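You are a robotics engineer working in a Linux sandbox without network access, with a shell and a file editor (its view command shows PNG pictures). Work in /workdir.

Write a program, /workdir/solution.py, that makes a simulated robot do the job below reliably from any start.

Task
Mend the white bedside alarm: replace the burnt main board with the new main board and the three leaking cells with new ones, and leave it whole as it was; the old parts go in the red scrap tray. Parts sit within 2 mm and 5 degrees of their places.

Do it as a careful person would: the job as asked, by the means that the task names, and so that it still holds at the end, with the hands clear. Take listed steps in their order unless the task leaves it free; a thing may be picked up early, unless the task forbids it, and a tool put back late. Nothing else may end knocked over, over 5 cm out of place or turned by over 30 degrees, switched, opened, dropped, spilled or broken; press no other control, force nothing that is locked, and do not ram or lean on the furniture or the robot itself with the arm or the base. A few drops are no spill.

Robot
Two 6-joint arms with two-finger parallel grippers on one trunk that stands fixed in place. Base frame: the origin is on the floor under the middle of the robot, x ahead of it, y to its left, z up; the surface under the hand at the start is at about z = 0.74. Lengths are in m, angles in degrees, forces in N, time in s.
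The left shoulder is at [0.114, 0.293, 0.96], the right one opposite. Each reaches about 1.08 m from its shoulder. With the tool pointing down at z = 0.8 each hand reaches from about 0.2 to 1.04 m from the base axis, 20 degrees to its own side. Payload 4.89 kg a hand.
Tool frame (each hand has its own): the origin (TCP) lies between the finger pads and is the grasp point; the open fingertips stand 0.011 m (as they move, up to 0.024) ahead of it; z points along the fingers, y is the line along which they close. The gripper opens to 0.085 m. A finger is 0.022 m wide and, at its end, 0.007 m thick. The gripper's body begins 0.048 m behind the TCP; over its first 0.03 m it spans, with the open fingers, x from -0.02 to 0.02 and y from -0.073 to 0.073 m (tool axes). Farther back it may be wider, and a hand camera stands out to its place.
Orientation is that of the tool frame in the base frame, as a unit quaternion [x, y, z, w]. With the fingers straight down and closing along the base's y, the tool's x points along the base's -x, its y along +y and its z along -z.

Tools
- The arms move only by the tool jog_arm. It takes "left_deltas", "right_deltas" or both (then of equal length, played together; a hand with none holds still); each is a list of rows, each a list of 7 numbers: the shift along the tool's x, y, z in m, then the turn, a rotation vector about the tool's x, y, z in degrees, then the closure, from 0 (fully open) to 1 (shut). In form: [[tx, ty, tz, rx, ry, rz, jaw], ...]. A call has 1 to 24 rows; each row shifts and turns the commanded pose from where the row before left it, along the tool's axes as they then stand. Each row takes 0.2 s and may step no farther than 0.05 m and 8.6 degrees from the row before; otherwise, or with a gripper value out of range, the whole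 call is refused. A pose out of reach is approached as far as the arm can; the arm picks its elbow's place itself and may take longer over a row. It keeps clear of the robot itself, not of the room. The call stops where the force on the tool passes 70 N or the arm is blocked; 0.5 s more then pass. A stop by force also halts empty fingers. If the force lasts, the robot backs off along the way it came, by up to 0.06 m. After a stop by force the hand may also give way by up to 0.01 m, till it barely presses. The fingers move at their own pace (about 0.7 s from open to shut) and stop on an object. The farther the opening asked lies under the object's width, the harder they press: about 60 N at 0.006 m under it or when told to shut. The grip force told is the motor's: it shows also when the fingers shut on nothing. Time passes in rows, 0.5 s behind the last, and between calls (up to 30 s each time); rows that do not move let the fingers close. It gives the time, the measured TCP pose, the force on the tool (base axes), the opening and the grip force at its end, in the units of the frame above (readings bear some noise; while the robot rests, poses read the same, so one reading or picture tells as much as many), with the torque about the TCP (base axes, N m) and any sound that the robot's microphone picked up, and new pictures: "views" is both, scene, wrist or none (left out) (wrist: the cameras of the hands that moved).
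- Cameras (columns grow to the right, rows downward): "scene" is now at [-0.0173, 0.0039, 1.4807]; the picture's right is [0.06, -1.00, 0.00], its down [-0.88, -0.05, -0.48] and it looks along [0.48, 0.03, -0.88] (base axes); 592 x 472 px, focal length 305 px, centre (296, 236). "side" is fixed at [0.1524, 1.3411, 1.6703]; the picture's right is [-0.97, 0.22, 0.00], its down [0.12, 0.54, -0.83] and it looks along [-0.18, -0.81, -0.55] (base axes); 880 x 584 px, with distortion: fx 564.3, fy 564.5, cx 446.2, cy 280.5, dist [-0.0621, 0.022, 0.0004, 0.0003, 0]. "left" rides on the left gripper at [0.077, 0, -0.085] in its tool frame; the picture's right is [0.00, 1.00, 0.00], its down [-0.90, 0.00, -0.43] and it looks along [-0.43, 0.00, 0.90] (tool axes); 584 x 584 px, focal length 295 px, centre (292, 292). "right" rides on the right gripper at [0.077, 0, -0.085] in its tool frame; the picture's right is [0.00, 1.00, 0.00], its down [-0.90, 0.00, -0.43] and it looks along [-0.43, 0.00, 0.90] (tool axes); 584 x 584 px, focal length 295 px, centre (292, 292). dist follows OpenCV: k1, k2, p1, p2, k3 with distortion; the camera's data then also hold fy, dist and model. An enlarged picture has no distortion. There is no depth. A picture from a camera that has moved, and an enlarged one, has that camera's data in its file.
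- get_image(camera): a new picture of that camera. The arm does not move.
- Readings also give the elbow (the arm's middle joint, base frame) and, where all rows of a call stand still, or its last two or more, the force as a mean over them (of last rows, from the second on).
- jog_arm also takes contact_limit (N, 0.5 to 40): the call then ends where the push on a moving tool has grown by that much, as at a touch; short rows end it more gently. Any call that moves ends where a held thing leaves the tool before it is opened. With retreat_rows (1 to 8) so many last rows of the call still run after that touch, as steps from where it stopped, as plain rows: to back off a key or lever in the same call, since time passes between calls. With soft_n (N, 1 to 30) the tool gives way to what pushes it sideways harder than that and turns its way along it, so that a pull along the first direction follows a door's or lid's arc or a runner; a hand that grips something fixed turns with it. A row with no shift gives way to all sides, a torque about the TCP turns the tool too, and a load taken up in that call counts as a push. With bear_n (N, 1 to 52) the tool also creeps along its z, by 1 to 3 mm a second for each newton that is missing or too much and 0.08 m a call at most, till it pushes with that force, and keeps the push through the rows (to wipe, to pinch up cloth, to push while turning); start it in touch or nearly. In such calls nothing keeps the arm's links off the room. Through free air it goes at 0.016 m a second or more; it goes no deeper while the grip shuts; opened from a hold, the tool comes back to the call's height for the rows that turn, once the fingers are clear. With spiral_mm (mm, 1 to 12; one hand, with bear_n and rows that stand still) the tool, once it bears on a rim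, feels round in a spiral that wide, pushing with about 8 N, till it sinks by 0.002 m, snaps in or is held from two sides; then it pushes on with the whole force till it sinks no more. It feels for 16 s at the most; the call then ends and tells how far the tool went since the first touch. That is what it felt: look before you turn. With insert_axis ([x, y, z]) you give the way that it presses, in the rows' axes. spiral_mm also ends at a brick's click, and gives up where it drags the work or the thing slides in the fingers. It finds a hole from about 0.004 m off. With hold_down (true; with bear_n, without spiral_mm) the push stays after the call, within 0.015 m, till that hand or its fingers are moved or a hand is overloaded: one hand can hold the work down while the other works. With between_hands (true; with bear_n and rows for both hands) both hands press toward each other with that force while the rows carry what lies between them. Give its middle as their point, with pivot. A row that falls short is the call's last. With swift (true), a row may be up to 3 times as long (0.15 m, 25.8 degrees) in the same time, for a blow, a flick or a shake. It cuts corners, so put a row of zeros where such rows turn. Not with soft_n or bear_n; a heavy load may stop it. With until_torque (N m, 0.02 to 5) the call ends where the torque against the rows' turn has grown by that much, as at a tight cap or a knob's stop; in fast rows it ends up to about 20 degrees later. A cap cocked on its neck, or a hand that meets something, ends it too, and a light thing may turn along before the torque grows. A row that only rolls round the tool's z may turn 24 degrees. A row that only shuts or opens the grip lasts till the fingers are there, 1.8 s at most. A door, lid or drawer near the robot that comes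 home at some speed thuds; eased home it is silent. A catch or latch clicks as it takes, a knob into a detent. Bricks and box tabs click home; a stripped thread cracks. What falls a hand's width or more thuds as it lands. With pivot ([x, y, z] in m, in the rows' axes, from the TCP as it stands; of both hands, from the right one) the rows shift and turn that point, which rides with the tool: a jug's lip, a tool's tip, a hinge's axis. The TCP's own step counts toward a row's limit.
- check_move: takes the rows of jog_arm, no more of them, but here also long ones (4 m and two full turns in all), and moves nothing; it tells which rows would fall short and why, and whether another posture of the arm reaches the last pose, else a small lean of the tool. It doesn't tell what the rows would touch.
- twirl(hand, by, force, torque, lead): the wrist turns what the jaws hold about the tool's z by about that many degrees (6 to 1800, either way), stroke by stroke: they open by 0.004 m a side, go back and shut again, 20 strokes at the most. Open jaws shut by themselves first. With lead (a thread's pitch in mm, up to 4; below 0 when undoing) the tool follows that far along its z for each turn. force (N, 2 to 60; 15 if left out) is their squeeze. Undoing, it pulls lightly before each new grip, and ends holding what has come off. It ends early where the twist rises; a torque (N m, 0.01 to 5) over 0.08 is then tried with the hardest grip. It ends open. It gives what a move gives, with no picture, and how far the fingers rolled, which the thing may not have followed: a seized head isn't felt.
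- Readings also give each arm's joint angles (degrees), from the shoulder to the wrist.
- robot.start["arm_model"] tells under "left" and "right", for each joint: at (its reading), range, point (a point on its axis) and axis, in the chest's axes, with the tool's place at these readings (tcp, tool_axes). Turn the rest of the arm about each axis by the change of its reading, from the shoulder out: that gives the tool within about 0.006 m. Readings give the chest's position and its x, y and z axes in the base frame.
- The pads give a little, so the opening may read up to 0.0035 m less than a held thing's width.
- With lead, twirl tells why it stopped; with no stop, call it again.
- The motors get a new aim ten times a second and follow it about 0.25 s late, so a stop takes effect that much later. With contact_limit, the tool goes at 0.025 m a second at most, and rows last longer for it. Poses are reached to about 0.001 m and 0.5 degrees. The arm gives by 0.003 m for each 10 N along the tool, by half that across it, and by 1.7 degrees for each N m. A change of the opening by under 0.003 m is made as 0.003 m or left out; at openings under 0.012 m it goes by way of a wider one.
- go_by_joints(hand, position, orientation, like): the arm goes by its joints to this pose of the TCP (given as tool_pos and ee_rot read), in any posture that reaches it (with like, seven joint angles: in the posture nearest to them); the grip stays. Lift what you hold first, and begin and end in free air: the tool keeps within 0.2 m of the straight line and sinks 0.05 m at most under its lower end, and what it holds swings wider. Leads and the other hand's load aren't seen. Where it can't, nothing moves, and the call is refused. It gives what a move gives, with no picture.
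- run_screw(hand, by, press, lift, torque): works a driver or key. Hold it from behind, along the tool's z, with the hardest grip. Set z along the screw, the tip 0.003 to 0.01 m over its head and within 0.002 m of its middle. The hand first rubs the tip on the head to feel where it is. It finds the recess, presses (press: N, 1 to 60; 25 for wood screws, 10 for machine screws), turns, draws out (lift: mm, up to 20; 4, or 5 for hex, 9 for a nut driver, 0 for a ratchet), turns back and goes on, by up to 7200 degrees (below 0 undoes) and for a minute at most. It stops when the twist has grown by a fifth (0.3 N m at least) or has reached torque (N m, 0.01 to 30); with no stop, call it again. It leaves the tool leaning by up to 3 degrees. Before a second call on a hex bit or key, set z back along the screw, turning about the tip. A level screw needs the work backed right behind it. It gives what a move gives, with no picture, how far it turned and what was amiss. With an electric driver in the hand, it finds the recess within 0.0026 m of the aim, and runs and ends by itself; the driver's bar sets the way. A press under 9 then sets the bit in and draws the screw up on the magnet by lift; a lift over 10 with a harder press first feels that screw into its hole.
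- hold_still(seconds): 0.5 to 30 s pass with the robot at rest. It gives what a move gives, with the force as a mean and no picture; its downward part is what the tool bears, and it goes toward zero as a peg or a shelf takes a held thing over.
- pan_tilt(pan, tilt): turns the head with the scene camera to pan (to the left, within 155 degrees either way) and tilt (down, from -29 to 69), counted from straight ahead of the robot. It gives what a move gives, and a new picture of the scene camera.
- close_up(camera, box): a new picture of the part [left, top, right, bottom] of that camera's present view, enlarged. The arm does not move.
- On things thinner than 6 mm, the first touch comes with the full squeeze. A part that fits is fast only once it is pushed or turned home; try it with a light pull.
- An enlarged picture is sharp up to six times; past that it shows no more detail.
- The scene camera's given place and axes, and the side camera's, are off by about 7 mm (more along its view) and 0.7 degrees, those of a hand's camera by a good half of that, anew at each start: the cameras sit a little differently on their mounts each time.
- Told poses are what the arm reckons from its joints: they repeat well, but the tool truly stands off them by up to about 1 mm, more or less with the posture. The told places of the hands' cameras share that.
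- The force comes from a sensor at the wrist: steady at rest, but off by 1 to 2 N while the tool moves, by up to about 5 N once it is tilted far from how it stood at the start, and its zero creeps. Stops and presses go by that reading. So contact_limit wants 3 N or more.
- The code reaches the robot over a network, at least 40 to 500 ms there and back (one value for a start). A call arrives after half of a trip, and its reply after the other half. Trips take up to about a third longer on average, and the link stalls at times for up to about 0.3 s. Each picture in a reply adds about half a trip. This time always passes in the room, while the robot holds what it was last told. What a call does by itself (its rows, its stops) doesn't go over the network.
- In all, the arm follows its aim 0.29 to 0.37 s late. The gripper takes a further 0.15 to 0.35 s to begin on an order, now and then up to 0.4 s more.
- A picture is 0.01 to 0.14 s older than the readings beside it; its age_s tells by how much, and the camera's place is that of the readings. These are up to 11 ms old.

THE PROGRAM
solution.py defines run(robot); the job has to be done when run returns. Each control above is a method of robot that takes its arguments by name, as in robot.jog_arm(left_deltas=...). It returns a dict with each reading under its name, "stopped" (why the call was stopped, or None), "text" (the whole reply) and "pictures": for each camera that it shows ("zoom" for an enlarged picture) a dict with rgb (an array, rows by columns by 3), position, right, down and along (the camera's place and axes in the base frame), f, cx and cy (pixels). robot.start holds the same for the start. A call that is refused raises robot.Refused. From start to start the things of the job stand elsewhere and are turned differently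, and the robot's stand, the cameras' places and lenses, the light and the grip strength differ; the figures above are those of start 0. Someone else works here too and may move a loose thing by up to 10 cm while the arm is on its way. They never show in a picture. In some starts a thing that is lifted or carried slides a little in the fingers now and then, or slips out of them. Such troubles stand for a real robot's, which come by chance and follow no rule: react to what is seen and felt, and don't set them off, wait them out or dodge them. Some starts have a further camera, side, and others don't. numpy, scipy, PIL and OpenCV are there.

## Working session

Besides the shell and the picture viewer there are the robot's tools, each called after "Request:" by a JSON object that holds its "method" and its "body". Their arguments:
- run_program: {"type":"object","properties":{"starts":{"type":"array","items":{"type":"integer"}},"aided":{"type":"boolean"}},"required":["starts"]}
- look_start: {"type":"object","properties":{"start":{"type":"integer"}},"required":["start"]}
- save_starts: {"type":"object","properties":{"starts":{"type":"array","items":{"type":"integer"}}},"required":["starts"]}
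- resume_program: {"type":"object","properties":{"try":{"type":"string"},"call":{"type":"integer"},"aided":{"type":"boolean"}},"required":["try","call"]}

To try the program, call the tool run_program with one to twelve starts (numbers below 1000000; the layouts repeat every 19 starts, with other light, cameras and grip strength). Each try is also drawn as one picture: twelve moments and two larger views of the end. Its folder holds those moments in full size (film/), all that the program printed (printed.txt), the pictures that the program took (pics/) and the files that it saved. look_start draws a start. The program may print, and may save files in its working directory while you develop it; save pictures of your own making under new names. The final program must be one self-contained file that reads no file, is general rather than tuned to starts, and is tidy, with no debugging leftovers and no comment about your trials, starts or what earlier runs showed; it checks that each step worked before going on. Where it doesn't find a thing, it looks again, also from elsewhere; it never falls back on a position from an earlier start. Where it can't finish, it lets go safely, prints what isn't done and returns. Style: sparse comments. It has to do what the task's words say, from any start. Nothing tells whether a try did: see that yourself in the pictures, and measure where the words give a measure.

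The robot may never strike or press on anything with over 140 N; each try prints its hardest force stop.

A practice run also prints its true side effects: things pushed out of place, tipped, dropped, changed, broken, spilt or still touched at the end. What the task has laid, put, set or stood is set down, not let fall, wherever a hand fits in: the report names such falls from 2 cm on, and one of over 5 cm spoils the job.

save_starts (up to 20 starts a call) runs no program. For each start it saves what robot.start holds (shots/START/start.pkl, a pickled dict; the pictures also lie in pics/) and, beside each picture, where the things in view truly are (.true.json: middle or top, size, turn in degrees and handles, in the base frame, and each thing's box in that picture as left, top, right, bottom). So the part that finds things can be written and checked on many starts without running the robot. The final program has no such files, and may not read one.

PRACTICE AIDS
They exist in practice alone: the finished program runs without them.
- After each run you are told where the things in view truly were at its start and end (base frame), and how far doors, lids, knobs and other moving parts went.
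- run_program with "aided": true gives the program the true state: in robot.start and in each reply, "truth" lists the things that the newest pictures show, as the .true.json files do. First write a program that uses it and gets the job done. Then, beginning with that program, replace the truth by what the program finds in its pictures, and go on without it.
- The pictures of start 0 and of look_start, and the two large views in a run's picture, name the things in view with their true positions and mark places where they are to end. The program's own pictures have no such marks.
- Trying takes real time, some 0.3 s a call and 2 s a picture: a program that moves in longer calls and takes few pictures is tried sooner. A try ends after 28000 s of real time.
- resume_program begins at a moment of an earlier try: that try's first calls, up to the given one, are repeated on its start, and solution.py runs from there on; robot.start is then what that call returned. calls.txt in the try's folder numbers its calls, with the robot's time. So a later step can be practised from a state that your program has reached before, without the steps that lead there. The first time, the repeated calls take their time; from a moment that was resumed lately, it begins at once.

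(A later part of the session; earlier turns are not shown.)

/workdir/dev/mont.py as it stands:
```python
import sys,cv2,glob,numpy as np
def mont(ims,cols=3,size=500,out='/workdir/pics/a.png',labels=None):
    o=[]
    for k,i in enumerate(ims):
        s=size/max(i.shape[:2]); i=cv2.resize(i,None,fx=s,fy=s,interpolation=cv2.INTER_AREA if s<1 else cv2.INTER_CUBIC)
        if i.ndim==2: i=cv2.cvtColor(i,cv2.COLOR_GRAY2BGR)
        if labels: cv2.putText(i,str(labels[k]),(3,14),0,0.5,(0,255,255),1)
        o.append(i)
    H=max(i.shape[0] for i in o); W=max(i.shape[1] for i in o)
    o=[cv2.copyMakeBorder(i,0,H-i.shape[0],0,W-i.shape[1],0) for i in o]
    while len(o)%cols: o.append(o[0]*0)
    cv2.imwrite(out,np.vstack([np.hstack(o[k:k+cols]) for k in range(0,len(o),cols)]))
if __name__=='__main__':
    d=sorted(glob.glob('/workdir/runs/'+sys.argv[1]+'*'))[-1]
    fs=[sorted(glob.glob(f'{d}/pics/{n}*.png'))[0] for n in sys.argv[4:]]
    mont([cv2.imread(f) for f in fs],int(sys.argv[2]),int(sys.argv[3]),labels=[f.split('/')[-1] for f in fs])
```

```bash
cd /workdir && sed -n 1,420p src/c_job.py
```

```text
# The job

class Grip:
    """A way to take a part: the tool's pose in the part's frame and the widths."""

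    def __init__(self, pose, width, opening):
        self.pose, self.width, self.opening = pose, width, opening


class Part:
    """A thing on the table.

    rest: height of its origin over what it lies on; carry: that height when it is carried;
    room: the half length and width that it and the fingers need on the mat.
    """

    def __init__(self, name, shape, grips=(), rest=0.0, carry=0.036, room=(0.04, 0.04)):
        self.name, self.shape, self.grips = name, shape, grips
        self.rest, self.carry, self.room = rest, carry, room
        self.pose = self.width = None
        self.loose = False

    def outline(self, margin=0.0):
        box = self.shape.box + np.array([[-1], [1]]) * [margin, margin, 0]
        return apply(self.pose, lattice(*box.T))


def grips_across(z, width, opening, places):
    return [Grip(grip_at(x, 0, z, width), width, opening) for x in places]


CELL_GRIPS = (grips_across(-0.0043, 0.0105, 0.017, [0])
              + [Grip(grip_at(0, y, -0.004, 0.0445, yaw=90), 0.0445, 0.053) for y in (0.0075, -0.0075)]
              + grips_across(-0.0043, 0.0105, 0.015, [0.016, -0.016, 0.026, -0.026]))
BOARD_GRIPS = grips_across(-0.0025, 0.034, 0.043, [0, 0.01, -0.01])
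LID_GRIPS = grips_across(0.004, 0.055, 0.07, [0, 0.02, -0.02])
SHELL_GRIPS = grips_across(0.0062, 0.07, WIDE, [0, 0.03, -0.03])
CLOCK_GRIPS = grips_across(0.004, 0.07, WIDE, [0.044, -0.044])

# While the left hand holds the grille end, the right one leans away from it.
CELL_PULL = Grip(frame(roll=-10) @ CELL_GRIPS[0].pose, 0.0105, 0.016)
BOARD_PULL = Grip(grip_at(0.003, 0, -0.002, 0.034, lean=12), 0.034, 0.042)
SHELL_PULL = Grip(grip_at(-0.055, 0, 0.0062, 0.07, lean=27, along=0.011), 0.07, WIDE)
HOLD = grip_at(-0.053, 0, 0.013, 0.07, lean=-60)
# Case and shell are flush, so only a corner of the fingertips can take the case alone.
PINCH = grip_at(-0.073, 0, 0.0099, 0.07, yaw=180, lean=24, along=-0.011)
LEFT_HAND_ROOM = np.array([[[-0.135, -0.085], [-0.03, 0.085]], [[-0.205, -0.045], [-0.135, 0.045]]])
HOLD_PRELOAD = 0.008
PULL_LIMIT, PUSH_LIMIT = 55, 56

LYING = spread(0.01, 0.01, 0.01, 15, 15, 10)
LYING_CELL = spread(0.01, 0.01, 0.01, 0, 15, 10)
IN_HAND = spread(x=0.005, y=0.001, yaw=1)
SLIDE = 0.0014
MOUNT_ERROR = spread(0.005, 0.005, 0.005, 0.6, 0.6, 0.6)
MATCH, GOOD_FIT, SURE_FIT = 0.25, 0.6, 0.7


class Repair:
    def __init__(self, robot):
        self.link = Link(robot)
        self.left = Hand(self.link, 'left', frame(0.42, 0.58, 1.05, 180) @ POINTING_DOWN)
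        self.right = Hand(self.link, 'right', frame(0.42, -0.45, 1.05, 180) @ POINTING_DOWN)
        self.floor = 0.74 + MAT_THICKNESS
        self.clock = Part('clock', CLOSED_CLOCK, CLOCK_GRIPS, carry=0.005, room=(0.085, 0.055))
        self.tray = Part('scrap tray', TRAY)
        self.lid = Part('lid', LID, LID_GRIPS, carry=0.044, room=(0.05, 0.055))
        self.shell = Part('back shell', SHELL, SHELL_GRIPS, room=(0.09, 0.06))
        self.old_board = Part('burnt board', OLD_BOARD, BOARD_GRIPS)
        self.new_board = Part('new board', NEW_BOARD, BOARD_GRIPS, rest=0.002)
        self.old_cells, self.new_cells = (
            [Part(f'{age} cell {n}', shape, CELL_GRIPS, Cylinder.RADIUS, 0.0495) for n in (1, 2, 3)]
            for age, shape in (('old', OLD_CELL), ('new', NEW_CELL)))
        self.parts = [self.clock, self.tray, self.lid, self.shell, self.old_board,
                      self.new_board, *self.old_cells, *self.new_cells]
        self.mat = self.scene = self.bare_mat = None
        self.scene_mount = self.clock_moved = np.eye(4)
        self.lookalikes = []
        self.left_at, self.hold_needed = None, True
        self.tray_used = []

    # Moving about

    def travel(self, hand, goal):
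        """Lifts the hand clear, then takes it straight to a pose."""
        if hand.part:
            short = self.floor + hand.part.carry - (hand.pose @ hand.held)[2, 3]
        else:
            short = self.floor + 0.075 - hand.pose[2, 3]
        if short > 0.002:
            hand.move(raised(hand.pose, short), 0.015)
        hand.move(hand.arm.within_roll(goal))

    def over(self, goal):
        """The pose from which an empty hand looks at a grip and goes down to it."""
        return at_height(goal, max(goal[2, 3] + 0.055, self.floor + 0.078))

    def carrying(self, hand, pose):
        """The hand's pose that has its part over this pose, at carrying height."""
        return at_height(pose, self.floor + hand.part.carry) @ inv(hand.held)

    def left_away(self):
        left = self.left
        if self.left_at == 'hold':
            left.shift(HOLD_PRELOAD)
        self.left_at = None
        left.set_opening(WIDE)
        self.travel(left, left.rest)

    def right_aside(self):
        hand = self.right
        goal = frame(self.mat[0, 3], min(self.clock.pose[1, 3], self.mat[1, 3]) - 0.3,
                     self.floor + 0.13, heading(self.clock.pose))
        if hand.pose[1, 3] > goal[1, 3] + 0.02:
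            self.travel(hand, self.carrying(hand, goal) if hand.part else goal @ POINTING_DOWN)

    def make_way_for(self, hand):
        if hand is self.right:
            self.left_away()
        else:
            self.right_aside()

    # Finding things

    def others(self, part):
        return [other for other in self.parts if other.loose and other is not part]

    def scene_views(self, centre, size):
        """Enlarged pictures of the head camera that cover a stretch of the table."""
        views, count = [], int(np.ceil(size[1] / 0.36))
        behind = [(self.mat, np.array([[-1, 0.22, -0.02], [1, 0.5, 0.5]]))]
        for n in range(count):
            ys = centre[1] + size[1] * (np.array([n, n + 1]) / count - 0.5)
            corners = lattice(centre[0] + np.array([-0.5, 0.5]) * size[0], ys, [self.floor])
            picture = self.link.close_up('scene', self.scene.window(corners))
            views.append(View(picture, behind).remounted(self.scene_mount))
        return views

    def match(self, part, views, guess, radius, heights):
        """Takes the best match in these pictures as the part's pose, if it is good enough."""
        taken = [(other.pose, 1.1 * other.shape.box) for other in self.others(part)
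                 if type(other.shape) is type(part.shape) and other.room == part.room
                 or {other, part} == {self.clock, self.shell}]
        views = [view.without(taken + self.lookalikes) for view in views]
        turn = 60 if part in (self.clock, self.tray) and part.loose else 180
        pose, score = max((search(part.shape, views, at_height(guess, self.floor + z), radius, turn)
                           for z in heights), key=lambda found: found[1])
        if score > MATCH:
            part.pose, part.loose = pose, True
        return score > MATCH

    def survey(self):
        for hand in (self.right, self.left):
            self.travel(hand, hand.rest)
        for pan, tilt in ((0, 58), (20, 50), (-20, 50)):
            self.scene = View(self.link.call('pan_tilt', pan=pan, tilt=tilt)['pictures']['scene'])
            self.mat, score = search(MAT, [self.scene], frame(0.5, 0.1, self.floor, -90), 0.3, 60)
            if score > 0.15:
                break
        else:
            raise Trouble('the work mat is not to be seen')
        views = self.scene_views(self.mat[:2, 3], (0.48, 1.04))
        for part, z in ((self.clock, 0), (self.tray, 0), (self.new_board, 0.008),
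                        *((cell, 0.003) for cell in self.new_cells)):
            if not self.match(part, views, self.mat, 0.5 if part in self.new_cells else 0.36, [z]):
                part.pose = self.mat
                self.find(self.right, part, 2)
        self.calibrate(self.right)
        seen = search(CLOSED_CLOCK, views, self.clock.pose, 0.05, 6)[0]
        error = frame(*(self.clock.pose - seen)[:2, 3])
        self.scene_mount = inv(self.scene.pose) @ error @ self.scene.pose
        self.scene = self.scene.remounted(self.scene_mount)
        self.mat = at_height(error @ self.mat, self.floor)
        for part in self.others(self.clock):
            part.pose = error @ part.pose
        xs, ys = (self.mat[i, 3] + np.arange(-0.4, 0.4, 0.002) for i in (0, 1))
        plan = Plan([view.remounted(self.scene_mount) for view in views], xs, ys, self.floor)
        self.bare_mat = np.array([xs[0], ys[0]]), plan.layer('mat')
        self.travel(self.right, self.right.rest)
        self.calibrate(self.left)
        self.left_away()

    def find(self, hand, part, effort):
        """Looks for a part that is not where it was; the more effort, the farther off it begins."""
        heights = [part.rest]
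        if part not in (self.clock, self.tray):
            heights = part.rest + np.array([0, -MAT_THICKNESS, 0.01, 0.028])
        last = levelled(part.pose)

        def seen_from(place, radius):
            if not hand.part:
                above = frame(*place[:2, 3], self.floor + 0.2, heading(hand.pose)) @ POINTING_DOWN
                self.travel(hand, hand.arm.within_reach(above))
            return self.match(part, [hand.photo()], frame(*place[:2, 3], 0, heading(last)), radius, heights)

        if effort == 0 and self.match(part, [hand.photo()], last, 0.13, heights):
            return
        self.make_way_for(hand)
        if effort <= 1 and seen_from(last, 0.2):
            return
        if hand.part:
            self.right_aside()
        else:
            self.travel(hand, hand.rest)
        if effort <= 2:
            views = self.scene_views(self.mat[:2, 3], (0.48, 1.04))
            middle = frame(*self.mat[:3, 3], heading(last))
            if self.match(part, views, last, 0.15, heights) or self.match(part, views, middle, 0.5, heights[:1]):
                return
        if not any(seen_from(self.mat @ frame(x, -0.03), 0.22) for x in (0.35, 0.1, -0.15)):
            raise Trouble(f'the {part.name} is not to be found')

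    def spot(self, hand, part):
        """Measures a part that is near its last pose; gives the picture if it is there."""
        view = hand.photo(part.outline(0.014))
        if self.left_at and hand is self.right:
            view = view.without(self.left.blinds())
        near = (0.015, 10) if part in (self.clock, self.tray) else (0.018, 30)
        pose, score = search(part.shape, [view], levelled(part.pose), *near)
        if score > MATCH and part.shape is NEW_CELL:
            pose, match = with_plus_end_right(view, pose), pose
            if pose is None:
                self.lookalikes.append((match, 1.2 * NEW_CELL.box))
                return None
        found = score > MATCH
        if part is self.clock:
            pose, share, _ = fit(part.shape, [view], pose, reach=0.0012)
            found = score > MATCH / 2 and share > SURE_FIT
        if not found:
            return None
        part.pose = pose
        return view

    def locate(self, hand, part, standpoint):
        """Looks at a part from a standpoint that goes with its pose, until the two agree."""
        effort = 0
        for _ in range(8):
            before = part.pose
            self.travel(hand, hand.arm.within_reach(standpoint(before)))
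            view = self.spot(hand, part)
            if view is None:
                self.find(hand, part, effort)
                effort += 1
            elif apart(levelled(before), part.pose)[0] < 0.012 and apart(before, part.pose)[1] < 40:
                return view
        raise Trouble(f'the {part.name} cannot be made out')

    def calibrate(self, hand):
        """Feels the clock's height and works out from four pictures how the camera sits."""
        clock = self.clock

        def standpoint(turn, x, y, height):
            upright = frame(*clock.pose[:2, 3], self.floor + height, 180)
            return (upright @ frame(yaw=turn - hand.arm.roll(upright @ POINTING_DOWN))
                    @ frame(-x, -y) @ POINTING_DOWN)

        for effort in range(4):
            self.travel(hand, standpoint(0, 0.03, 0, 0.2))
            if not self.match(clock, [hand.photo(clock.outline(0.04))], clock.pose, 0.04, [0]):
                self.find(hand, clock, effort)
                continue
            hand.set_opening(0.016)
            top = clock.pose @ LID_SEAT @ grip_at(0, 0, 0.015, 0.016)
            top = at_height(frame(*top[:2, 3], 0, heading(hand.pose)) @ POINTING_DOWN, top[2, 3])
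            self.travel(hand, raised(top, 0.025))
            error = hand.lower(raised(top, -0.012)) - 0.012
            self.travel(hand, raised(top, 0.04))
            hand.set_opening(WIDE)
            if abs(error) > 0.01:
                continue
            if hand is self.right:
                self.floor += error
                clock.pose = at_height(clock.pose, self.floor)
            else:
                hand.bias -= error
            views = []
            for stand in ((75, 0.03, 0, 0.14), (0, 0.05, -0.06, 0.22),
                          (0, 0.02, 0.05, 0.11), (-75, 0.03, 0, 0.14)):
                self.travel(hand, standpoint(*stand))
                views.append(hand.photo(clock.outline(0.015)))
            outline = Shape((0.15, 0.07, 0.041), [rectangle(0.15, 0.07, 0.026),
                                                  rectangle(0.075, 0.055, 0.041, 0.014)], ())
            pose, _, rough = fit(outline, views, clock.pose, LEVEL, MOUNT_ERROR, reach=0.012)
            views = [view.remounted(rough) for view in views]
            pose, share, fine = fit(CLOSED_CLOCK, views, pose, LEVEL, MOUNT_ERROR, reach=0.001)
            if share > 0.8:
                clock.pose, hand.mount = pose, hand.mount @ rough @ fine
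                return
        raise Trouble(f'the {hand.name} camera cannot be calibrated')

    # Room on the mat

    def clutter(self, part, pose, room):
        """How much is in the way of a part at this pose; 1 or more if it cannot lie there."""
        ground = apply(pose, patch(-room[0], room[0], -room[1], room[1], step=0.007))
        on_mat = inside(self.mat, MAT.box, ground)
        origin, bare = self.bare_mat
        i, j = np.clip(((ground[:, :2] - origin) / 0.002).astype(int), 0, len(bare) - 1).T
        taken = np.zeros(len(ground), bool)
        for other in self.others(part):
            taken |= inside(other.pose, other.shape.box, ground, 0.006)
        overhang = not inside(self.mat, MAT.box, apply(pose, lattice(*part.shape.box.T)), -0.004).all()
        return overhang + taken.any() + taken.mean() + np.mean(on_mat & (bare[i, j] < 0.5))

    def free_place(self, hand, part, shunned=(), reserved=()):
        """A bare place on the mat, in the right hand's reach and out of the left hand's way."""
        kept = [(self.clock.pose, box) for box in LEFT_HAND_ROOM if self.hold_needed] + list(reserved)
        footprint = patch(*part.shape.box[:, 0], *part.shape.box[:, 1], step=0.01)
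        yaws = [heading(self.clock.pose), *(heading(self.mat) + np.array([0, 25, -25, -55, -90]))]
        costs = []
        for x, y, _ in patch(-0.28, 0.28, -0.125, 0.125, step=0.018):
            for yaw in yaws:
                pose = frame(*apply(self.mat, [x, y, part.rest]), yaw)
                if any(apart(pose, place)[0] < 0.04 for place in shunned):
                    continue
                in_way = sum(inside(*room, apply(pose, footprint)).any() for room in kept)
                stretch = max(0, norm(pose[:2, 3] - self.right.arm.points[0, :2]) - 0.8)
                cost = (20 * self.clutter(part, pose, part.room) + 5 * in_way + 3 * stretch
                        + apart(pose, part.pose)[0] + 0.001 * abs(wrap(yaw - yaws[0])))
                costs.append((cost, pose))
        for _, pose in sorted(costs, key=lambda entry: entry[0]):
            if all(each.arm.reaches(self.over(pose @ part.grips[0].pose), 4) for each in {hand, self.right}):
                return pose
        raise Trouble(f'there is no place for the {part.name}')

    def workable(self, pose, margin=0):
        """Whether both hands can do their work at the clock if it lies at this pose."""
        right = self.over(pose @ CELL_SEATS[0] @ CELL_GRIPS[0].pose)
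        if not self.right.arm.reaches(right, margin):
            return False
        if not self.hold_needed:
            return True
        ground = apply(pose, np.vstack([patch(*box.T.ravel(), step=0.01) for box in LEFT_HAND_ROOM]))
        wrist = apply(inv(self.mat) @ pose @ HOLD, [0, 0, -0.3])
        return (wrist[1] < 0.3
                and not any(inside(other.pose, other.shape.box, ground, -0.008 + margin / 800).any()
                            for other in self.others(self.clock))
                and all(self.left.arm.reaches(pose @ grip, margin) for grip in (HOLD, PINCH)))

    def make_room(self):
        """Turns or shifts the clock a little if a hand cannot get at it."""
        clock, start = self.clock, self.clock.pose
        if self.workable(start):
            return
        moves = lattice(np.arange(-4, 5) * 0.025, np.arange(-4, 5) * 0.025, np.arange(-6, 7) * 8.0)
        for x, y, turn in sorted(moves, key=lambda move: np.hypot(*move[:2]) + abs(move[2]) / 700):
            way = [start @ frame(t * x, t * y, 0, t * turn) for t in (0.5, 1)]
            if all(self.clutter(clock, pose, clock.room) < 1 for pose in way) and self.workable(way[1], 4):
                by_right = not self.right.part and self.right.arm.reaches(self.over(start @ clock.grips[0].pose), 4)
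                self.transfer(self.right if by_right else self.left, clock, lambda shunned: way[1])
                self.clock_moved = self.clock_moved @ inv(start) @ way[1]
                return
        raise Trouble('the hands have no room at the clock')

    # Taking and putting

    def take(self, hand, part, pose, grip, slack):
        """Goes down to a grip and shuts the fingers; False if something is in the way."""
        goal = hand.arm.within_roll(pose)
        hand.set_opening(grip.opening)
        self.travel(hand, self.over(goal))
        gap = hand.lower(goal)
        if gap < slack:
            hand.settle(raised(goal, gap + 0.0007 if gap else 0))
            if hand.squeeze(grip.width):
                held = inv(hand.pose) @ part.pose
                held[1, 3] = 0
                hand.part, hand.held, part.width, part.loose = part, held, grip.width, False
                return True
            hand.set_opening(grip.opening)
        self.travel(hand, self.over(goal))
        return False

    def fit_lying(self, part, views):
        """Fits a part that may lie high or aslant; if it is nearly flat, it is taken as flat."""
        sight = part.pose[:3, 3] - views[0].pose[:3, 3]
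        free = LYING_CELL if isinstance(part.shape, Cylinder) else LYING
        guesses = [frame(*sight * rise / sight[2]) @ part.pose @ frame(pitch=pitch)
                   for rise in np.arange(-0.012, 0.013, 0.006) for pitch in (0, -22, 22)]
        pose, share, _ = max((fit(part.shape, views, guess, free) for guess in guesses), key=lambda f: f[1])
        if apart(pose, levelled(pose))[1] < 3:
            pose = fit(part.shape, views, levelled(pose), LEVEL + spread(z=0.002), reach=0.001)[0]
            for z in self.floor + part.rest - np.array([0, MAT_THICKNESS]):
                if abs(pose[2, 3] - z) < 0.0015:
                    pose = fit(part.shape, views, at_height(pose, z), reach=0.001)[0]
        return pose, share

    def measure_loose(self, hand, part):
        """The full pose of a loose part, from a picture from its side and one from its grip."""
        def beside(pose):
            pose = levelled(pose)
            toward_arm = np.sign(apply(inv(pose), hand.arm.points[0])[1])
            return self.over(pose @ frame(-0.04, 0.045 * toward_arm) @ part.grips[0].pose)

        for _ in range(4):
            side = self.locate(hand, part, beside)
            self.travel(hand, hand.arm.within_reach(self.over(part.pose @ part.grips[0].pose)))
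            views = [side, hand.photo(part.outline(0.014))]
            if part is self.clock:
                pose, share, _ = fit(part.shape, views, part.pose, reach=0.0012)
            else:
                pose, share = self.fit_lying(part, views)
            if share > GOOD_FIT:
                part.pose = pose
                return
        raise Trouble(f'the {part.name} cannot be measured')

    def crowded(self, part, grip):
        """Whether the open fingers would come down on another part."""
        reach = grip.opening / 2 + 0.008
        fingers = np.vstack([patch(-0.012, 0.012, y, y + 0.008, step=0.003) for y in (-reach, reach - 0.008)])
        fingers = apply(part.pose @ grip.pose, fingers)
        return any(inside(other.pose, other.shape.box, fingers).any() for other in self.others(part)
                   if other is not self.tray)

    def pick_up(self, hand, part):
        tried = []
        for _ in range(len(part.grips) + 3):
```

```bash
cd /workdir && sed -n '421,$p' src/c_job.py; cat dev/build.py
```

```text
            self.make_way_for(hand)
            hand.set_opening(part.grips[0].opening)
            before = part.pose
            self.measure_loose(hand, part)
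            if apart(before, part.pose)[0] > 0.005 or len(tried) == len(part.grips):
                tried = []
            grip = min((g for g in part.grips if g not in tried), key=lambda g: self.crowded(part, g))
            tried.append(grip)
            pose, slack = part.pose, 0.0025
            if isinstance(part.shape, Cylinder):
                pose, slack = levelled(pose), slack + 0.008 * abs(pose[2, 0])
            if hand is self.right and not hand.arm.reaches(self.over(pose @ grip.pose), -2):
                self.park(self.left, part)
            elif self.take(hand, part, pose @ grip.pose, grip, slack):
                self.travel(hand, self.carrying(hand, hand.pose @ hand.held))
                return
        raise Trouble(f'the {part.name} cannot be gripped')

    def let_go(self, hand):
        part, hand.part = hand.part, None
        part.pose = hand.pose @ hand.held
        hand.set_opening(min(WIDE, part.width + 0.006))
        self.travel(hand, self.over(hand.pose))

    def set_down(self, hand, pose):
        """Lowers the held part to a pose and lets go; False if it meets something early."""
        part, above = hand.part, self.carrying(hand, pose)
        self.travel(hand, above)
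        if hand.lower(raised(pose @ inv(hand.held), -0.012)) > 0.019:
            self.travel(hand, above)
            return False
        self.let_go(hand)
        part.pose, part.loose = pose, True
        return True

    def transfer(self, hand, part, place):
        """Brings a part to a place, picking it up again if it slips on the way."""
        shunned = []
        for _ in range(6):
            try:
                if hand.part is not part:
                    self.pick_up(hand, part)
                pose = place(shunned)
                if self.set_down(hand, pose):
                    return
                shunned.append(pose)
            except Slipped as slip:
                self.dropped(slip.hand, slip.part)
        raise Trouble(f'the {part.name} cannot be set down')

    def dropped(self, hand, part):
        part.pose, part.loose = at_height(levelled(part.pose), self.floor + part.rest), True
        hand.set_opening(part.grips[0].opening)
        self.travel(hand, self.over(hand.pose))

    def park(self, hand, part, reserved=()):
        self.make_way_for(hand)
        self.transfer(hand, part, lambda shunned: self.free_place(hand, part, shunned, reserved))

    def scrap(self, part):
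        self.transfer(self.right, part, lambda shunned: self.tray_place(part, shunned))
        self.tray_used.append(apply(inv(self.tray.pose), part.pose[:3, 3]))
        part.loose = False

    def tray_place(self, part, shunned):
        """A free place on the tray's floor, with the hand's camera away from the left hand."""
        def turned(pose):
            yaw = heading(pose) + 90
            yaw += 180 * round((heading(self.clock.pose) - yaw) / 180)
            return frame(*pose[:3, 3], yaw)

        if apply(inv(self.clock.pose), self.tray.pose[:3, 3])[0] < 0.05:
            self.left_away()
        self.locate(self.right, self.tray, lambda pose: self.carrying(self.right, turned(pose) @ frame(-0.03)))
        used = self.tray_used + [apply(inv(self.tray.pose), pose[:3, 3]) for pose in shunned]
        xs = (0.046, 0.01, -0.02, -0.046) if part is self.old_board else (-0.056, -0.03, -0.004, 0.022, 0.05)
        spots = [np.array([x, y, 0.004 + part.rest]) for y in (0, 0.025, -0.025) for x in xs]
        spot = max(spots, key=lambda s: min([0.02] + [norm((s - u)[:2]) for u in used]))
        return turned(self.tray.pose @ frame(*spot))

    # Taking apart

    def hold_clock(self, how):
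        """The left hand takes the grille end: the whole clock, or the front case alone."""
        left, clock = self.left, self.clock
        if self.left_at == how:
            return
        grip, standpoint = HOLD, raised(HOLD, 0.06)
        if how == 'pinch':
            grip, standpoint = PINCH, grip_at(-0.01, 0, 0.09, WIDE, yaw=180)
        for _ in range(4):
            self.left_away()
            self.make_room()
            self.right_aside()
            left.set_opening(WIDE)
            self.locate(left, clock, lambda pose: pose @ standpoint)
            if not self.workable(clock.pose, -2):
                continue
            goal = clock.pose @ grip
            self.travel(left, self.over(goal))
            if left.lower(raised(goal, 0.001)) < 0.002:
                left.settle(goal)
                if left.squeeze(0.07):
                    self.left_at = how
                    if how == 'hold':
                        left.shift(-HOLD_PRELOAD)
                    return
        raise Trouble('the left hand cannot hold the clock')

    def pull(self):
        """Pulls the gripped part up, harder and harder; tells whether it came out."""
        hand = self.right
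        zero, start = hand.push, hand.pose
        self.link.heard = ''
        hand.play(raised(start, 0.018), 0.003)
        while ('pop' not in self.link.heard and 3 < zero - hand.push < PULL_LIMIT
               and apart(start, hand.pose)[0] < 0.022):
            hand.shift(0.004)
        if 'pop' in self.link.heard or (abs(hand.push - zero) < 3 and self.left.width > 0.066):
            return True
        hand.unload(zero)
        hand.lower(start)
        return False

    def pull_out(self, part, seat, grip, how='hold'):
        """Takes a part out of its seat while the left hand holds the clock."""
        hand, clock = self.right, self.clock
        for _ in range(5):
            self.hold_clock(how)
            hand.set_opening(grip.opening)
            self.locate(hand, clock, lambda pose: self.over(pose @ seat @ grip.pose))
            part.pose = clock.pose @ seat
            if self.left_at and self.take(hand, part, part.pose @ grip.pose, grip, 0.002):
                try:
                    if self.pull():
                        return
                    self.let_go(hand)
                except Slipped:
                    self.dropped(hand, part)
                    if 'pop' in self.link.heard:
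                        return
                    part.loose = False
            self.right_aside()
            self.left_away()
        raise Trouble(f'the {part.name} does not come out')

    def take_off_lid(self):
        self.make_room()
        self.shell.pose = self.clock.pose
        for_shell = self.free_place(self.right, self.shell), np.array([[-1], [1]]) * self.shell.room
        self.pull_out(self.lid, LID_SEAT, LID_GRIPS[0])
        self.clock.shape = OPEN_BAY
        self.park(self.right, self.lid, [for_shell])

    def scrap_cell(self, n):
        self.pull_out(self.old_cells[n], CELL_SEATS[n], CELL_PULL)
        self.scrap(self.old_cells[n])

    def take_off_shell(self):
        self.pull_out(self.shell, SHELL_SEAT, SHELL_PULL, 'pinch')
        self.clock.shape = CASE
        self.park(self.right, self.shell)

    def scrap_board(self):
        self.pull_out(self.old_board, BOARD_SEAT, BOARD_PULL)
        self.hold_needed = False
        self.scrap(self.old_board)

    # Putting together

    def measure_held(self):
        """The part's pose in the right hand, or None if it has slid or is gripped awkwardly."""
        hand, part = self.right, self.right.part
        distance, angle = apart(inv(hand.held), part.grips[0].pose)
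        if distance > (0.003 if part.shape is NEW_CELL else 0.035) or angle > 7:
            return None
        part.pose = hand.pose @ hand.held
        view = hand.photo(part.outline(0.008))
        view.blinds.pop()
        pose, share, _ = max((fit(part.shape, [view], part.pose @ frame(x), IN_HAND, reach=0.0015)
                              for x in (0, -0.003, 0.003, -0.006, 0.006)), key=lambda f: round(f[1], 2))
        slid = abs(apply(inv(part.pose), pose[:3, 3])[0])
        return inv(hand.pose) @ pose if share > GOOD_FIT and slid < SLIDE else None

    def press_home(self, goal, lead, rim, force):
        """Sets the held part on its seat and presses till it snaps in."""
        hand = self.right
        hand.move(raised(goal, lead), 0.008)
        hand.settle(raised(goal, lead))
        zero = hand.push
        self.link.heard = ''
        if hand.lower(at_height(hand.pose, goal[2, 3])) > rim:
            return False
        while ('snap' not in self.link.heard and hand.push - zero < force
               and hand.pose[2, 3] > goal[2, 3] - 0.005):
            hand.shift(-0.003)
        hand.unload(zero)
        return 'snap' in self.link.heard

    def put_in(self, part, seat, lead, rim, force, stand_off=np.eye(4)):
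        """Fetches a part and fits it. It is clear of the seat at the height lead, and has
        missed if it touches above the height rim. From stand_off the clock can be seen."""
        hand, clock = self.right, self.clock
        misses = 0
        for _ in range(10):
            try:
                if hand.part is not part:
                    self.pick_up(hand, part)
                self.make_way_for(hand)
                held = self.measure_held()
                if held is not None:
                    self.locate(hand, clock, lambda pose: self.carrying(hand, pose @ stand_off @ seat))
                    if not self.workable(clock.pose, -2):
                        self.make_room()
                        continue
                    self.travel(hand, self.carrying(hand, clock.pose @ seat))
                    held = self.measure_held()
                if held is not None:
                    goal = clock.pose @ seat @ inv(held)
                    if self.press_home(goal, lead, rim, min(PUSH_LIMIT, force + 6 * misses)):
                        self.let_go(hand)
                        return
                    misses += 1
                if held is None or misses % 2 == 0:
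                    self.park(hand, part)
            except Slipped as slip:
                self.dropped(slip.hand, slip.part)
        raise Trouble(f'the {part.name} does not go in')

    def fit_board(self):
        self.put_in(self.new_board, BOARD_SEAT, 0.009, 0.005, 25)

    def fit_shell(self):
        self.put_in(self.shell, SHELL_SEAT, 0.009, 0.0035, 50, frame(y=-0.085))
        self.clock.shape = OPEN_BAY

    def fit_cell(self, n):
        self.put_in(self.new_cells[n], CELL_SEATS[n], 0.012, 0.0065, 20)

    def fit_lid(self):
        self.put_in(self.lid, LID_SEAT, 0.015, 0.007, 45, frame(y=-0.06))
        self.clock.shape = CLOSED_CLOCK

    def finish(self):
        clock = self.clock
        self.locate(self.right, clock, lambda pose: pose @ grip_at(-0.02, 0, 0.1, WIDE))
        if apart(self.clock_moved, np.eye(4))[0] + apart(self.clock_moved, np.eye(4))[1] > 0:
            home = clock.pose @ inv(self.clock_moved)
            self.transfer(self.right if self.right.arm.reaches(self.over(home @ clock.grips[0].pose)) else self.left, clock, lambda shunned: home)

    def steps(self):
        cells = range(3)
        return ([('find the parts', self.survey), ('take off the lid', self.take_off_lid)]
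                + [(f'scrap old cell {n + 1}', partial(self.scrap_cell, n)) for n in cells]
                + [('take off the back shell', self.take_off_shell),
                   ('scrap the burnt board', self.scrap_board),
                   ('fit the new board', self.fit_board), ('fit the back shell', self.fit_shell)]
                + [(f'fit new cell {n + 1}', partial(self.fit_cell, n)) for n in cells]
                + [('fit the lid', self.fit_lid), ('check the clock', self.finish)])

    def withdraw(self):
        """Sets down what is held and takes both hands clear."""
        def park(hand):
            if hand.part and hand.part is not self.clock:
                self.park(hand, hand.part)

        def put_down(hand):
            if hand.part:
                hand.lower(at_height(hand.pose, self.floor))
                self.let_go(hand)

        actions = [partial(action, hand) for hand in (self.left, self.right) for action in (park, put_down)]
        for action in (*actions, self.left_away, partial(self.travel, self.right, self.right.rest)):
            try:
                action()
            except Trouble as trouble:
                print('While withdrawing:', trouble)


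def run(robot):
    repair = Repair(robot)
    steps = repair.steps()
    try:
        while steps:
            steps[0][1]()
            steps.pop(0)
        print('The clock is mended.')
    except Trouble as trouble:
        print(f'Stopped because {trouble}. Not done:', ', '.join(name for name, _ in steps))
    repair.withdraw()
import sys
s=''.join(open('/workdir/src/'+f).read() for f in ('a_vision.py','b_robot.py','c_job.py'))
for f in sys.argv[1:]: s+= f+'\n' if '=' in f else open('/workdir/dev/'+f+'.py').read()
open('/workdir/solution.py','w').write(s); compile(s,'solution.py','exec'); print(len(s.splitlines()),'lines')
```

```bash
cd /workdir && cat dev/hook.py; cat dev/sum.py; cat dev/vt.py; cat dev/lib.py; cat dev/ed.py; ls runs | tail -20; ls dev
```

```text
# ---- DEV HOOK (not part of the final program)
import time as _time, pickle as _pickle
_L = {'link': None, 'truth': [], 'depth': 0, 'n': 0}
def _p(T): return '(%.4f %.4f %.4f y%.1f p%.1f)' % (*T[:3, 3], heading(T), -np.degrees(np.arcsin(np.clip(T[2, 0], -1, 1))))
def _log(*a):
    k = _L['link']; print('%4d %6.1f' % (_L['n'], k.last['t'] if k else 0), ' ' * _L['depth'], *a)
def _name(shape): return next((k for k, v in globals().items() if v is shape), 'shape')
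_call = Link.call
def _c(self, tool, **a):
    _L['link'] = self; _L['n'] += 1; r = _call(self, tool, **a)
    if r.get('truth'): _L['truth'] = r['truth']
    h = [x for x in r['text'].splitlines() if 'heard' in x]
    if h or r.get('stopped'): _log('!', h or '', (r.get('stopped') or '').replace('the force on the tool changed by as much as was asked', 'TOUCH').split('; the commanded')[0][:150])
    return r
Link.call = _c
def _near(P):
    ts = [t for t in _L['truth'] if any(k in t['name'] for k in ('cell', 'clock', 'main', 'lid', 'red scrap'))]
    if not ts: return ''
    t = min(ts, key=lambda t: norm(np.array(t.get('centre') or t['top']) - P[:3, 3] - [0, 0, .005]))
    return '~ %s %s %s %s' % (t['name'], t.get('centre') or t['top'], t.get('yaw'), t.get('tilt'))
_search, _fit = search, fit
def search(shape, views, guess, radius, turn=180):
    r = _search(shape, views, guess, radius, turn); _log('search', _name(shape), 'r', radius, _p(r[0]), '%.2f' % r[1]); return r
_fits = []
def fit(shape, views, pose, *a, **k):
    r = _fit(shape, views, pose, *a, **k); _fits.append((shape, r)); return r
def _flush():
    if _fits:
        s, r = max(_fits, key=lambda f: f[1][1]); _log('fit', _name(s), _p(r[0]), '%.2f/%.2f' % (r[1], _fits[-1][1][1]), _near(r[0])); _fits.clear()
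def _wrap(cls, name, after=None, enter=True):
    f = getattr(cls, name)
    def g(self, *a, **k):
        _flush()
        if enter: _log('>', name, *[x.name if hasattr(x, 'name') else x for x in a if hasattr(x, 'name') or isinstance(x, (str, int))])
        _L['depth'] += 1
        try: r = f(self, *a, **k)
        except Trouble as e: _log('EXC', name, e); raise
        finally: _flush(); _L['depth'] -= 1
        if after: _log('=', name, after(self, r, *a))
        return r
    setattr(cls, name, g)
def _h(h): return '%s %s F%s w%.4f' % (h.name, _p(h.pose), h.reading('force'), h.width)
for _n in ('survey', 'find', 'pick_up', 'pull_out', 'put_in', 'dropped', 'finish', 'hold_clock'): _wrap(Repair, _n)
_wrap(Repair, 'spot', lambda s, r, h, p: '%s %s %s' % (h.name, p.name, r is not None), False)
_wrap(Repair, 'measure_loose', lambda s, r, h, p: _p(p.pose), False)
_wrap(Repair, 'calibrate', lambda s, r, h: 'floor %.4f bias %.4f mount %s %s clock %s' % (s.floor, h.bias, (h.mount[:3, 3] * 1e3).round(2), Rotation.from_matrix(h.mount[:3, :3]).as_rotvec(degrees=True).round(2), _p(s.clock.pose)))
_mh = Repair.measure_held
def _m(s):
    _flush(); r = _mh(s); h = s.right; P = h.pose @ h.held
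    f = max((x[1] for x in _fits), key=lambda f: round(f[1], 2)) if _fits else None; _fits.clear()
    _log('held', r is not None, f and 'slide %s %.2f' % (_mm(inv(P) @ f[0]), f[1]), 'grip', _mm(inv(h.part.grips[0].pose) @ inv(h.held)), 'at', _p(P), _near(P)); return r
def _mm(T): return '[%.1f %.1f %.1f y%.1f]' % (*T[:3, 3] * 1e3, heading(T))
Repair.measure_held = _m
_wrap(Repair, 'press_home', lambda s, r, g, *a: '%s off %s' % (r, ((s.right.pose - g)[:3, 3] * 1e3).round(1)), False)
_wrap(Repair, 'free_place', lambda s, r, *a: _p(r), False)
_wrap(Repair, 'transfer')
_wrap(Hand, 'settle', lambda s, r, g: 'off %s %.2f' % (((s.pose - g)[:3, 3] * 1e3).round(1), apart(s.pose, g)[1]), False)
_wrap(Hand, 'lower', lambda s, r, g, *a: 'gap %.1f side %s %s' % (r * 1e3, ((s.pose - g)[:2, 3] * 1e3).round(1), _h(s)), False)
_wrap(Hand, 'squeeze', lambda s, r, w: '%s %s' % (r, _h(s)), False)
_wrap(Hand, 'shift', lambda s, r, u: '%.1f z%.4f F%s' % (u * 1e3, s.pose[2, 3], s.reading('force')), False)

class _Pk(_pickle.Pickler):
    def persistent_id(self, o):
        if o is _L['link'].robot: return 'robot'
        if isinstance(o, (type, Shape, Cylinder, Grip)) or (isinstance(o, list) and o and isinstance(o[0], Grip)):
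            return next((k for k, v in globals().items() if v is o and not k.startswith('_')), None)
def _load(f, robot):
    u = _pickle.Unpickler(open(f, 'rb')); u.persistent_load = lambda k: robot if k == 'robot' else globals()[k]; return u.load()
_VIEWS = []
_photo = Hand.photo
def _ph(self, points=None):
    v = _photo(self, points)
    _VIEWS.append((_L['n'], self.name, v.pose, v.blinds[:], self.pose, self.held if self.part else None, _L['truth'])); return v
Hand.photo = _ph
RESUME = None
def run(robot):
    if RESUME:
        repair, k0, _L['n'] = _load(RESUME, robot); _L['link'] = repair.link; repair.link.last = robot.start
    else: repair, k0 = Repair(robot), 0
    steps = repair.steps()
    try:
        for k in range(k0, len(steps)):
            if _L['link']:
                with open('ck%02d.pkl' % k, 'wb') as f: _Pk(f).dump((repair, k, _L['n']))
            _log('STEP', k, steps[k][0]); steps[k][1]()
            if k >= globals().get('LAST', 99): break
        else: print('The clock is mended.')
    except Trouble as trouble: print(f'Stopped because {trouble}. at step', k, steps[k][0])
    finally: _pickle.dump(_VIEWS, open('views.pkl', 'wb'))
    repair.withdraw()
    print('calls', _L['n'], 't', repair.link.last['t'])
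    print('\n' * 1500)
import sys,glob,re
for d in sorted(glob.glob('/workdir/runs/'+sys.argv[1]+'*'),key=lambda d:int(d.split('start')[-1])):
    L=[l.rstrip() for l in open(d+'/printed.txt') if l.strip()]
    print('==',d.split('/')[-1],'|',' | '.join(l[:150] for l in L if not re.match(r' *\d+ +\d+\.\d',l)))
    step=''
    for l in L:
        if 'STEP' in l: step=l.split()[3]
        if re.search(r'EXC|> find|> dropped|False|passed its limit|left the tool|blocked|transfer \w+ clock|transfer left|transfer right new',l): print('   s'+step,re.sub(' +',' ',l)[:int(sys.argv[2]) if len(sys.argv)>2 else 150])
import sys,json,glob,pickle
from lib import *
from mont import mont
def rundir(run): return sorted(glob.glob(f'/workdir/runs/{run}*'))[0]
def pic(run,n):
    f=sorted(glob.glob(f'{rundir(run)}/pics/{int(n):03d}_*.png'))[0]
    j=json.load(open(f[:-4]+'.json')); j['rgb']=cv2.imread(f)[...,::-1].copy(); return j
def views(run):
    d=rundir(run); V=pickle.load(open(d+'/views.pkl','rb')); fs=[f for f in sorted(glob.glob(d+'/pics/*.json')) if '000_' not in f and 'true' not in f]; out={}; i=0
    for n,name,pose,blinds,hp,held,truth in V:
        while True:
            j=json.load(open(fs[i])); i+=1
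            if norm(np.array(j['position'])-pose[:3,3])<0.02: break
        out[n]=dict(file=fs[i-1][:-5]+'.png',j=j,pose=pose,blinds=blinds,hand=hp,held=held,truth=truth)
    return out
def get(V,n):
    e=V[n]; j=dict(e['j']); j['rgb']=cv2.imread(e['file'])[...,::-1].copy(); v=View(j,e['blinds']); v.pose=e['pose']; v.raw=j['rgb']; return v
def ortho(v,T,z,x0,x1,y0,y1,res):
    X,Y=np.meshgrid(np.arange(x0,x1,res),np.arange(y1,y0,-res))
    return v.sample(v.pixels(apply(T,np.dstack([X,Y,X*0+z])))[0])
def ruled(v,T,z,x0,x1,y0,y1,res,g=0.01):
    im=ortho(v,T,z,x0,x1,y0,y1,res)[...,::-1].astype(np.uint8).copy()
    for x in np.arange(np.ceil(x0/g)*g,x1,g):
        c=int(round((x-x0)/res)); cv2.line(im,(c,0),(c,12),(0,0,255),1); cv2.putText(im,str(round(x*1e3)),(c+2,22),0,.35,(0,0,255))
        for y in np.arange(np.ceil(y0/g)*g,y1,g): cv2.circle(im,(c,int(round((y1-y)/res))),1,(255,0,255),-1)
    for y in np.arange(np.ceil(y0/g)*g,y1,g):
        r=int(round((y1-y)/res)); cv2.line(im,(0,r),(12,r),(0,0,255),1); cv2.putText(im,str(round(y*1e3)),(14,r+4),0,.35,(0,0,255))
    return im
def draw(v,S,T,col=(0,255,0),im=None,k=1):
    im=cv2.resize(v.rgb[...,::-1].astype(np.uint8),None,fx=k,fy=k,interpolation=cv2.INTER_CUBIC) if im is None else im
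    s=placed(T,S.edges(apply(inv(T),v.pose[:3,3]))); vis=v.shows(s[:,:3])
    for p,ok in zip(v.pixels(s[:,:3])[0],vis): cv2.circle(im,tuple(np.round(((p+.5)*k-.5)*8).astype(int)),10,col if ok else (0,0,255),-1,cv2.LINE_AA,3)
    return im
import pickle, json, glob, sys
src=''.join(open('/workdir/src/'+f).read() for f in ('a_vision.py','b_robot.py','c_job.py'))
exec(src)
def starts():
    for k in range(19):
        d = pickle.load(open(f'/workdir/shots/{k}/start.pkl', 'rb')); T = {}
        for f in glob.glob(f'/workdir/shots/{k}/pics/*.true.json'):
            for t in json.load(open(f))['things']: T[(t['name'], str(t.get('centre')))] = t
        yield k, d, list(T.values())
class Ed:
    def __init__(s,f): s.f='/workdir/'+f; s.s=open(s.f).read()
    def __enter__(s): return s
    def __exit__(s,t,*a):
        if t is None: open(s.f,'w').write(s.s)
    def sub(s,a,b,n=1):
        assert s.s.count(a)>=1 and (n==0 or s.s.count(a)==n),(a,s.s.count(a)); s.s=s.s.replace(a,b)
    def between(s,a,b,new):
        assert s.s.count(a)==1,(a,s.s.count(a)); i=s.s.index(a); j=s.s.index(b,i+1); s.s=s.s[:i]+new+s.s[j:]
013_start7
013_start9
014_start1
014_start12
014_start14
014_start2
014_start3
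014_start7
015_start1
016_start1
017_start1
018_start1
019_start1
020_start1
021_start1
022_start1
023_start0
023_start2
023_start3
023_start4
P2.npy
base.py
build.py
d14.py
ed.py
hook.py
kin.py
lib.py
mont.py
sum.py
t1.py
t10.py
t11.py
t2.py
t3.py
t4.py
t5.py
t6.py
t7.py
t8.py
t9.py
vt.py
x1.py
x2.py
x3.py
x4.py
```

```bash
cd /workdir && python3 dev/sum.py 023 | cut -c1-220 | head -120
```

```text
== 023_start0 | Stopped because the clock is not to be found. at step 8 fit the back shell | calls 243 t 516.8
   s8  195 435.1 held False slide [-3.2 -0.1 0.0 y0.1] 0.79 grip [-0.5 -0.0 -0.5 y0.0] at (0.5045 0.2818 0.7871 y-90.1 p-0.1) ~ clock back shell [0.505, 0.2
   s8  213 466.4 = spot right clock False
   s8  213 466.4 > find right clock 0
   s8  221 475.9 = spot right clock False
   s8  221 475.9 > find right clock 1
   s8  228 484.5 = spot right clock False
   s8  228 484.5 > find right clock 2
   s8  234 492.1 = spot right clock False
   s8  234 492.1 > find right clock 3
   s8  238 495.9 EXC find the clock is not to be found
   s8  238 495.9 EXC put_in the clock is not to be found
== 023_start2 | Stopped because the right hand fell short. at step 11 fit new cell 3 | calls 359 t 805.7
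   s1  41 101.2 > transfer right clock
   s4  121 299.3 = spot right clock False
   s4  121 299.3 > find right clock 0
   s4  124 303.4 = spot right clock False
   s4  124 303.4 > find right clock 1
   s10  298 677.1 held False slide [5.7 -0.7 0.0 y1.1] 0.92 grip [-0.3 0.1 -0.1 y0.2] at (0.3793 0.1380 0.8003 y-178.7 p-0.2) ~ new cell [0.38, 0.138, 0.801]
   s10  298 677.1 > transfer right new cell 2
   s10  316 714.7 held False slide [4.9 -0.8 0.0 y0.7] 1.00 grip [-0.3 -0.0 -0.1 y0.1] at (0.3867 0.1371 0.8010 y-178.5 p0.0) ~ new cell [0.387, 0.137, 0.801
   s10  316 714.7 > transfer right new cell 2
   s10  330 745.4 held False slide [2.7 -0.1 0.0 y-0.2] 0.73 grip [-0.4 0.0 -0.4 y-0.0] at (0.4700 0.2139 0.8002 y-88.1 p-0.0) ~ new cell [0.47, 0.215, 0.8] 
   s10  330 745.4 > transfer right new cell 2
   s11  358 800.8 EXC measure_loose the right hand fell short
   s11  358 800.8 EXC pick_up the right hand fell short
   s11  358 800.8 EXC put_in the right hand fell short
== 023_start3 | The clock is mended. | calls 375 t 849.2
   s10  255 600.8 held False None grip [0.2 -7.8 1.1 y-89.4] at (0.4101 -0.1705 0.7992 y-82.2 p-0.1) ~ new cell [0.41, -0.171, 0.8] 8.0 8
   s10  255 600.8 > transfer right new cell 2
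   s11  291 674.5 = squeeze False right (0.4298 -0.2354 0.7844 y155.7 p0.1) F[-3.3, 0.3, 8.8] w0.0000
   s11  304 702.2 held False None grip [-0.1 -7.5 1.2 y-90.0] at (0.4302 -0.2350 0.7981 y155.5 p0.4) ~ new cell [0.43, -0.235, 0.799] -115.0 0
   s11  304 702.2 > transfer right new cell 3
   s11  322 741.5 held False slide [4.9 0.7 0.0 y-1.1] 0.87 grip [0.1 0.0 0.0 y0.2] at (0.4621 0.0863 0.7993 y141.9 p-0.1) ~ new cell [0.463, 0.086, 0.799] -
   s11  322 741.5 > transfer right new cell 3
== 023_start4 | Stopped because the clock is not to be found. at step 8 fit the back shell | calls 292 t 590.4
   s1  41 88.4 > transfer right clock
   s8  239 499.9 held False slide [1.4 -0.1 0.0 y0.2] 0.84 grip [0.2 -0.1 0.1 y-0.2] at (0.3455 0.0734 0.7868 y-103.6 p-0.2) ~ clock back shell [0.345, 0.07
   s8  256 530.5 = spot right clock False
   s8  256 530.5 > find right clock 0
   s8  268 545.5 = spot right clock False
   s8  268 545.5 > find right clock 1
   s8  275 554.8 = spot right clock False
   s8  275 554.8 > find right clock 2
   s8  281 563.1 = spot right clock False
   s8  281 563.1 > find right clock 3
   s8  285 567.4 EXC find the clock is not to be found
   s8  285 567.4 EXC put_in the clock is not to be found
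```

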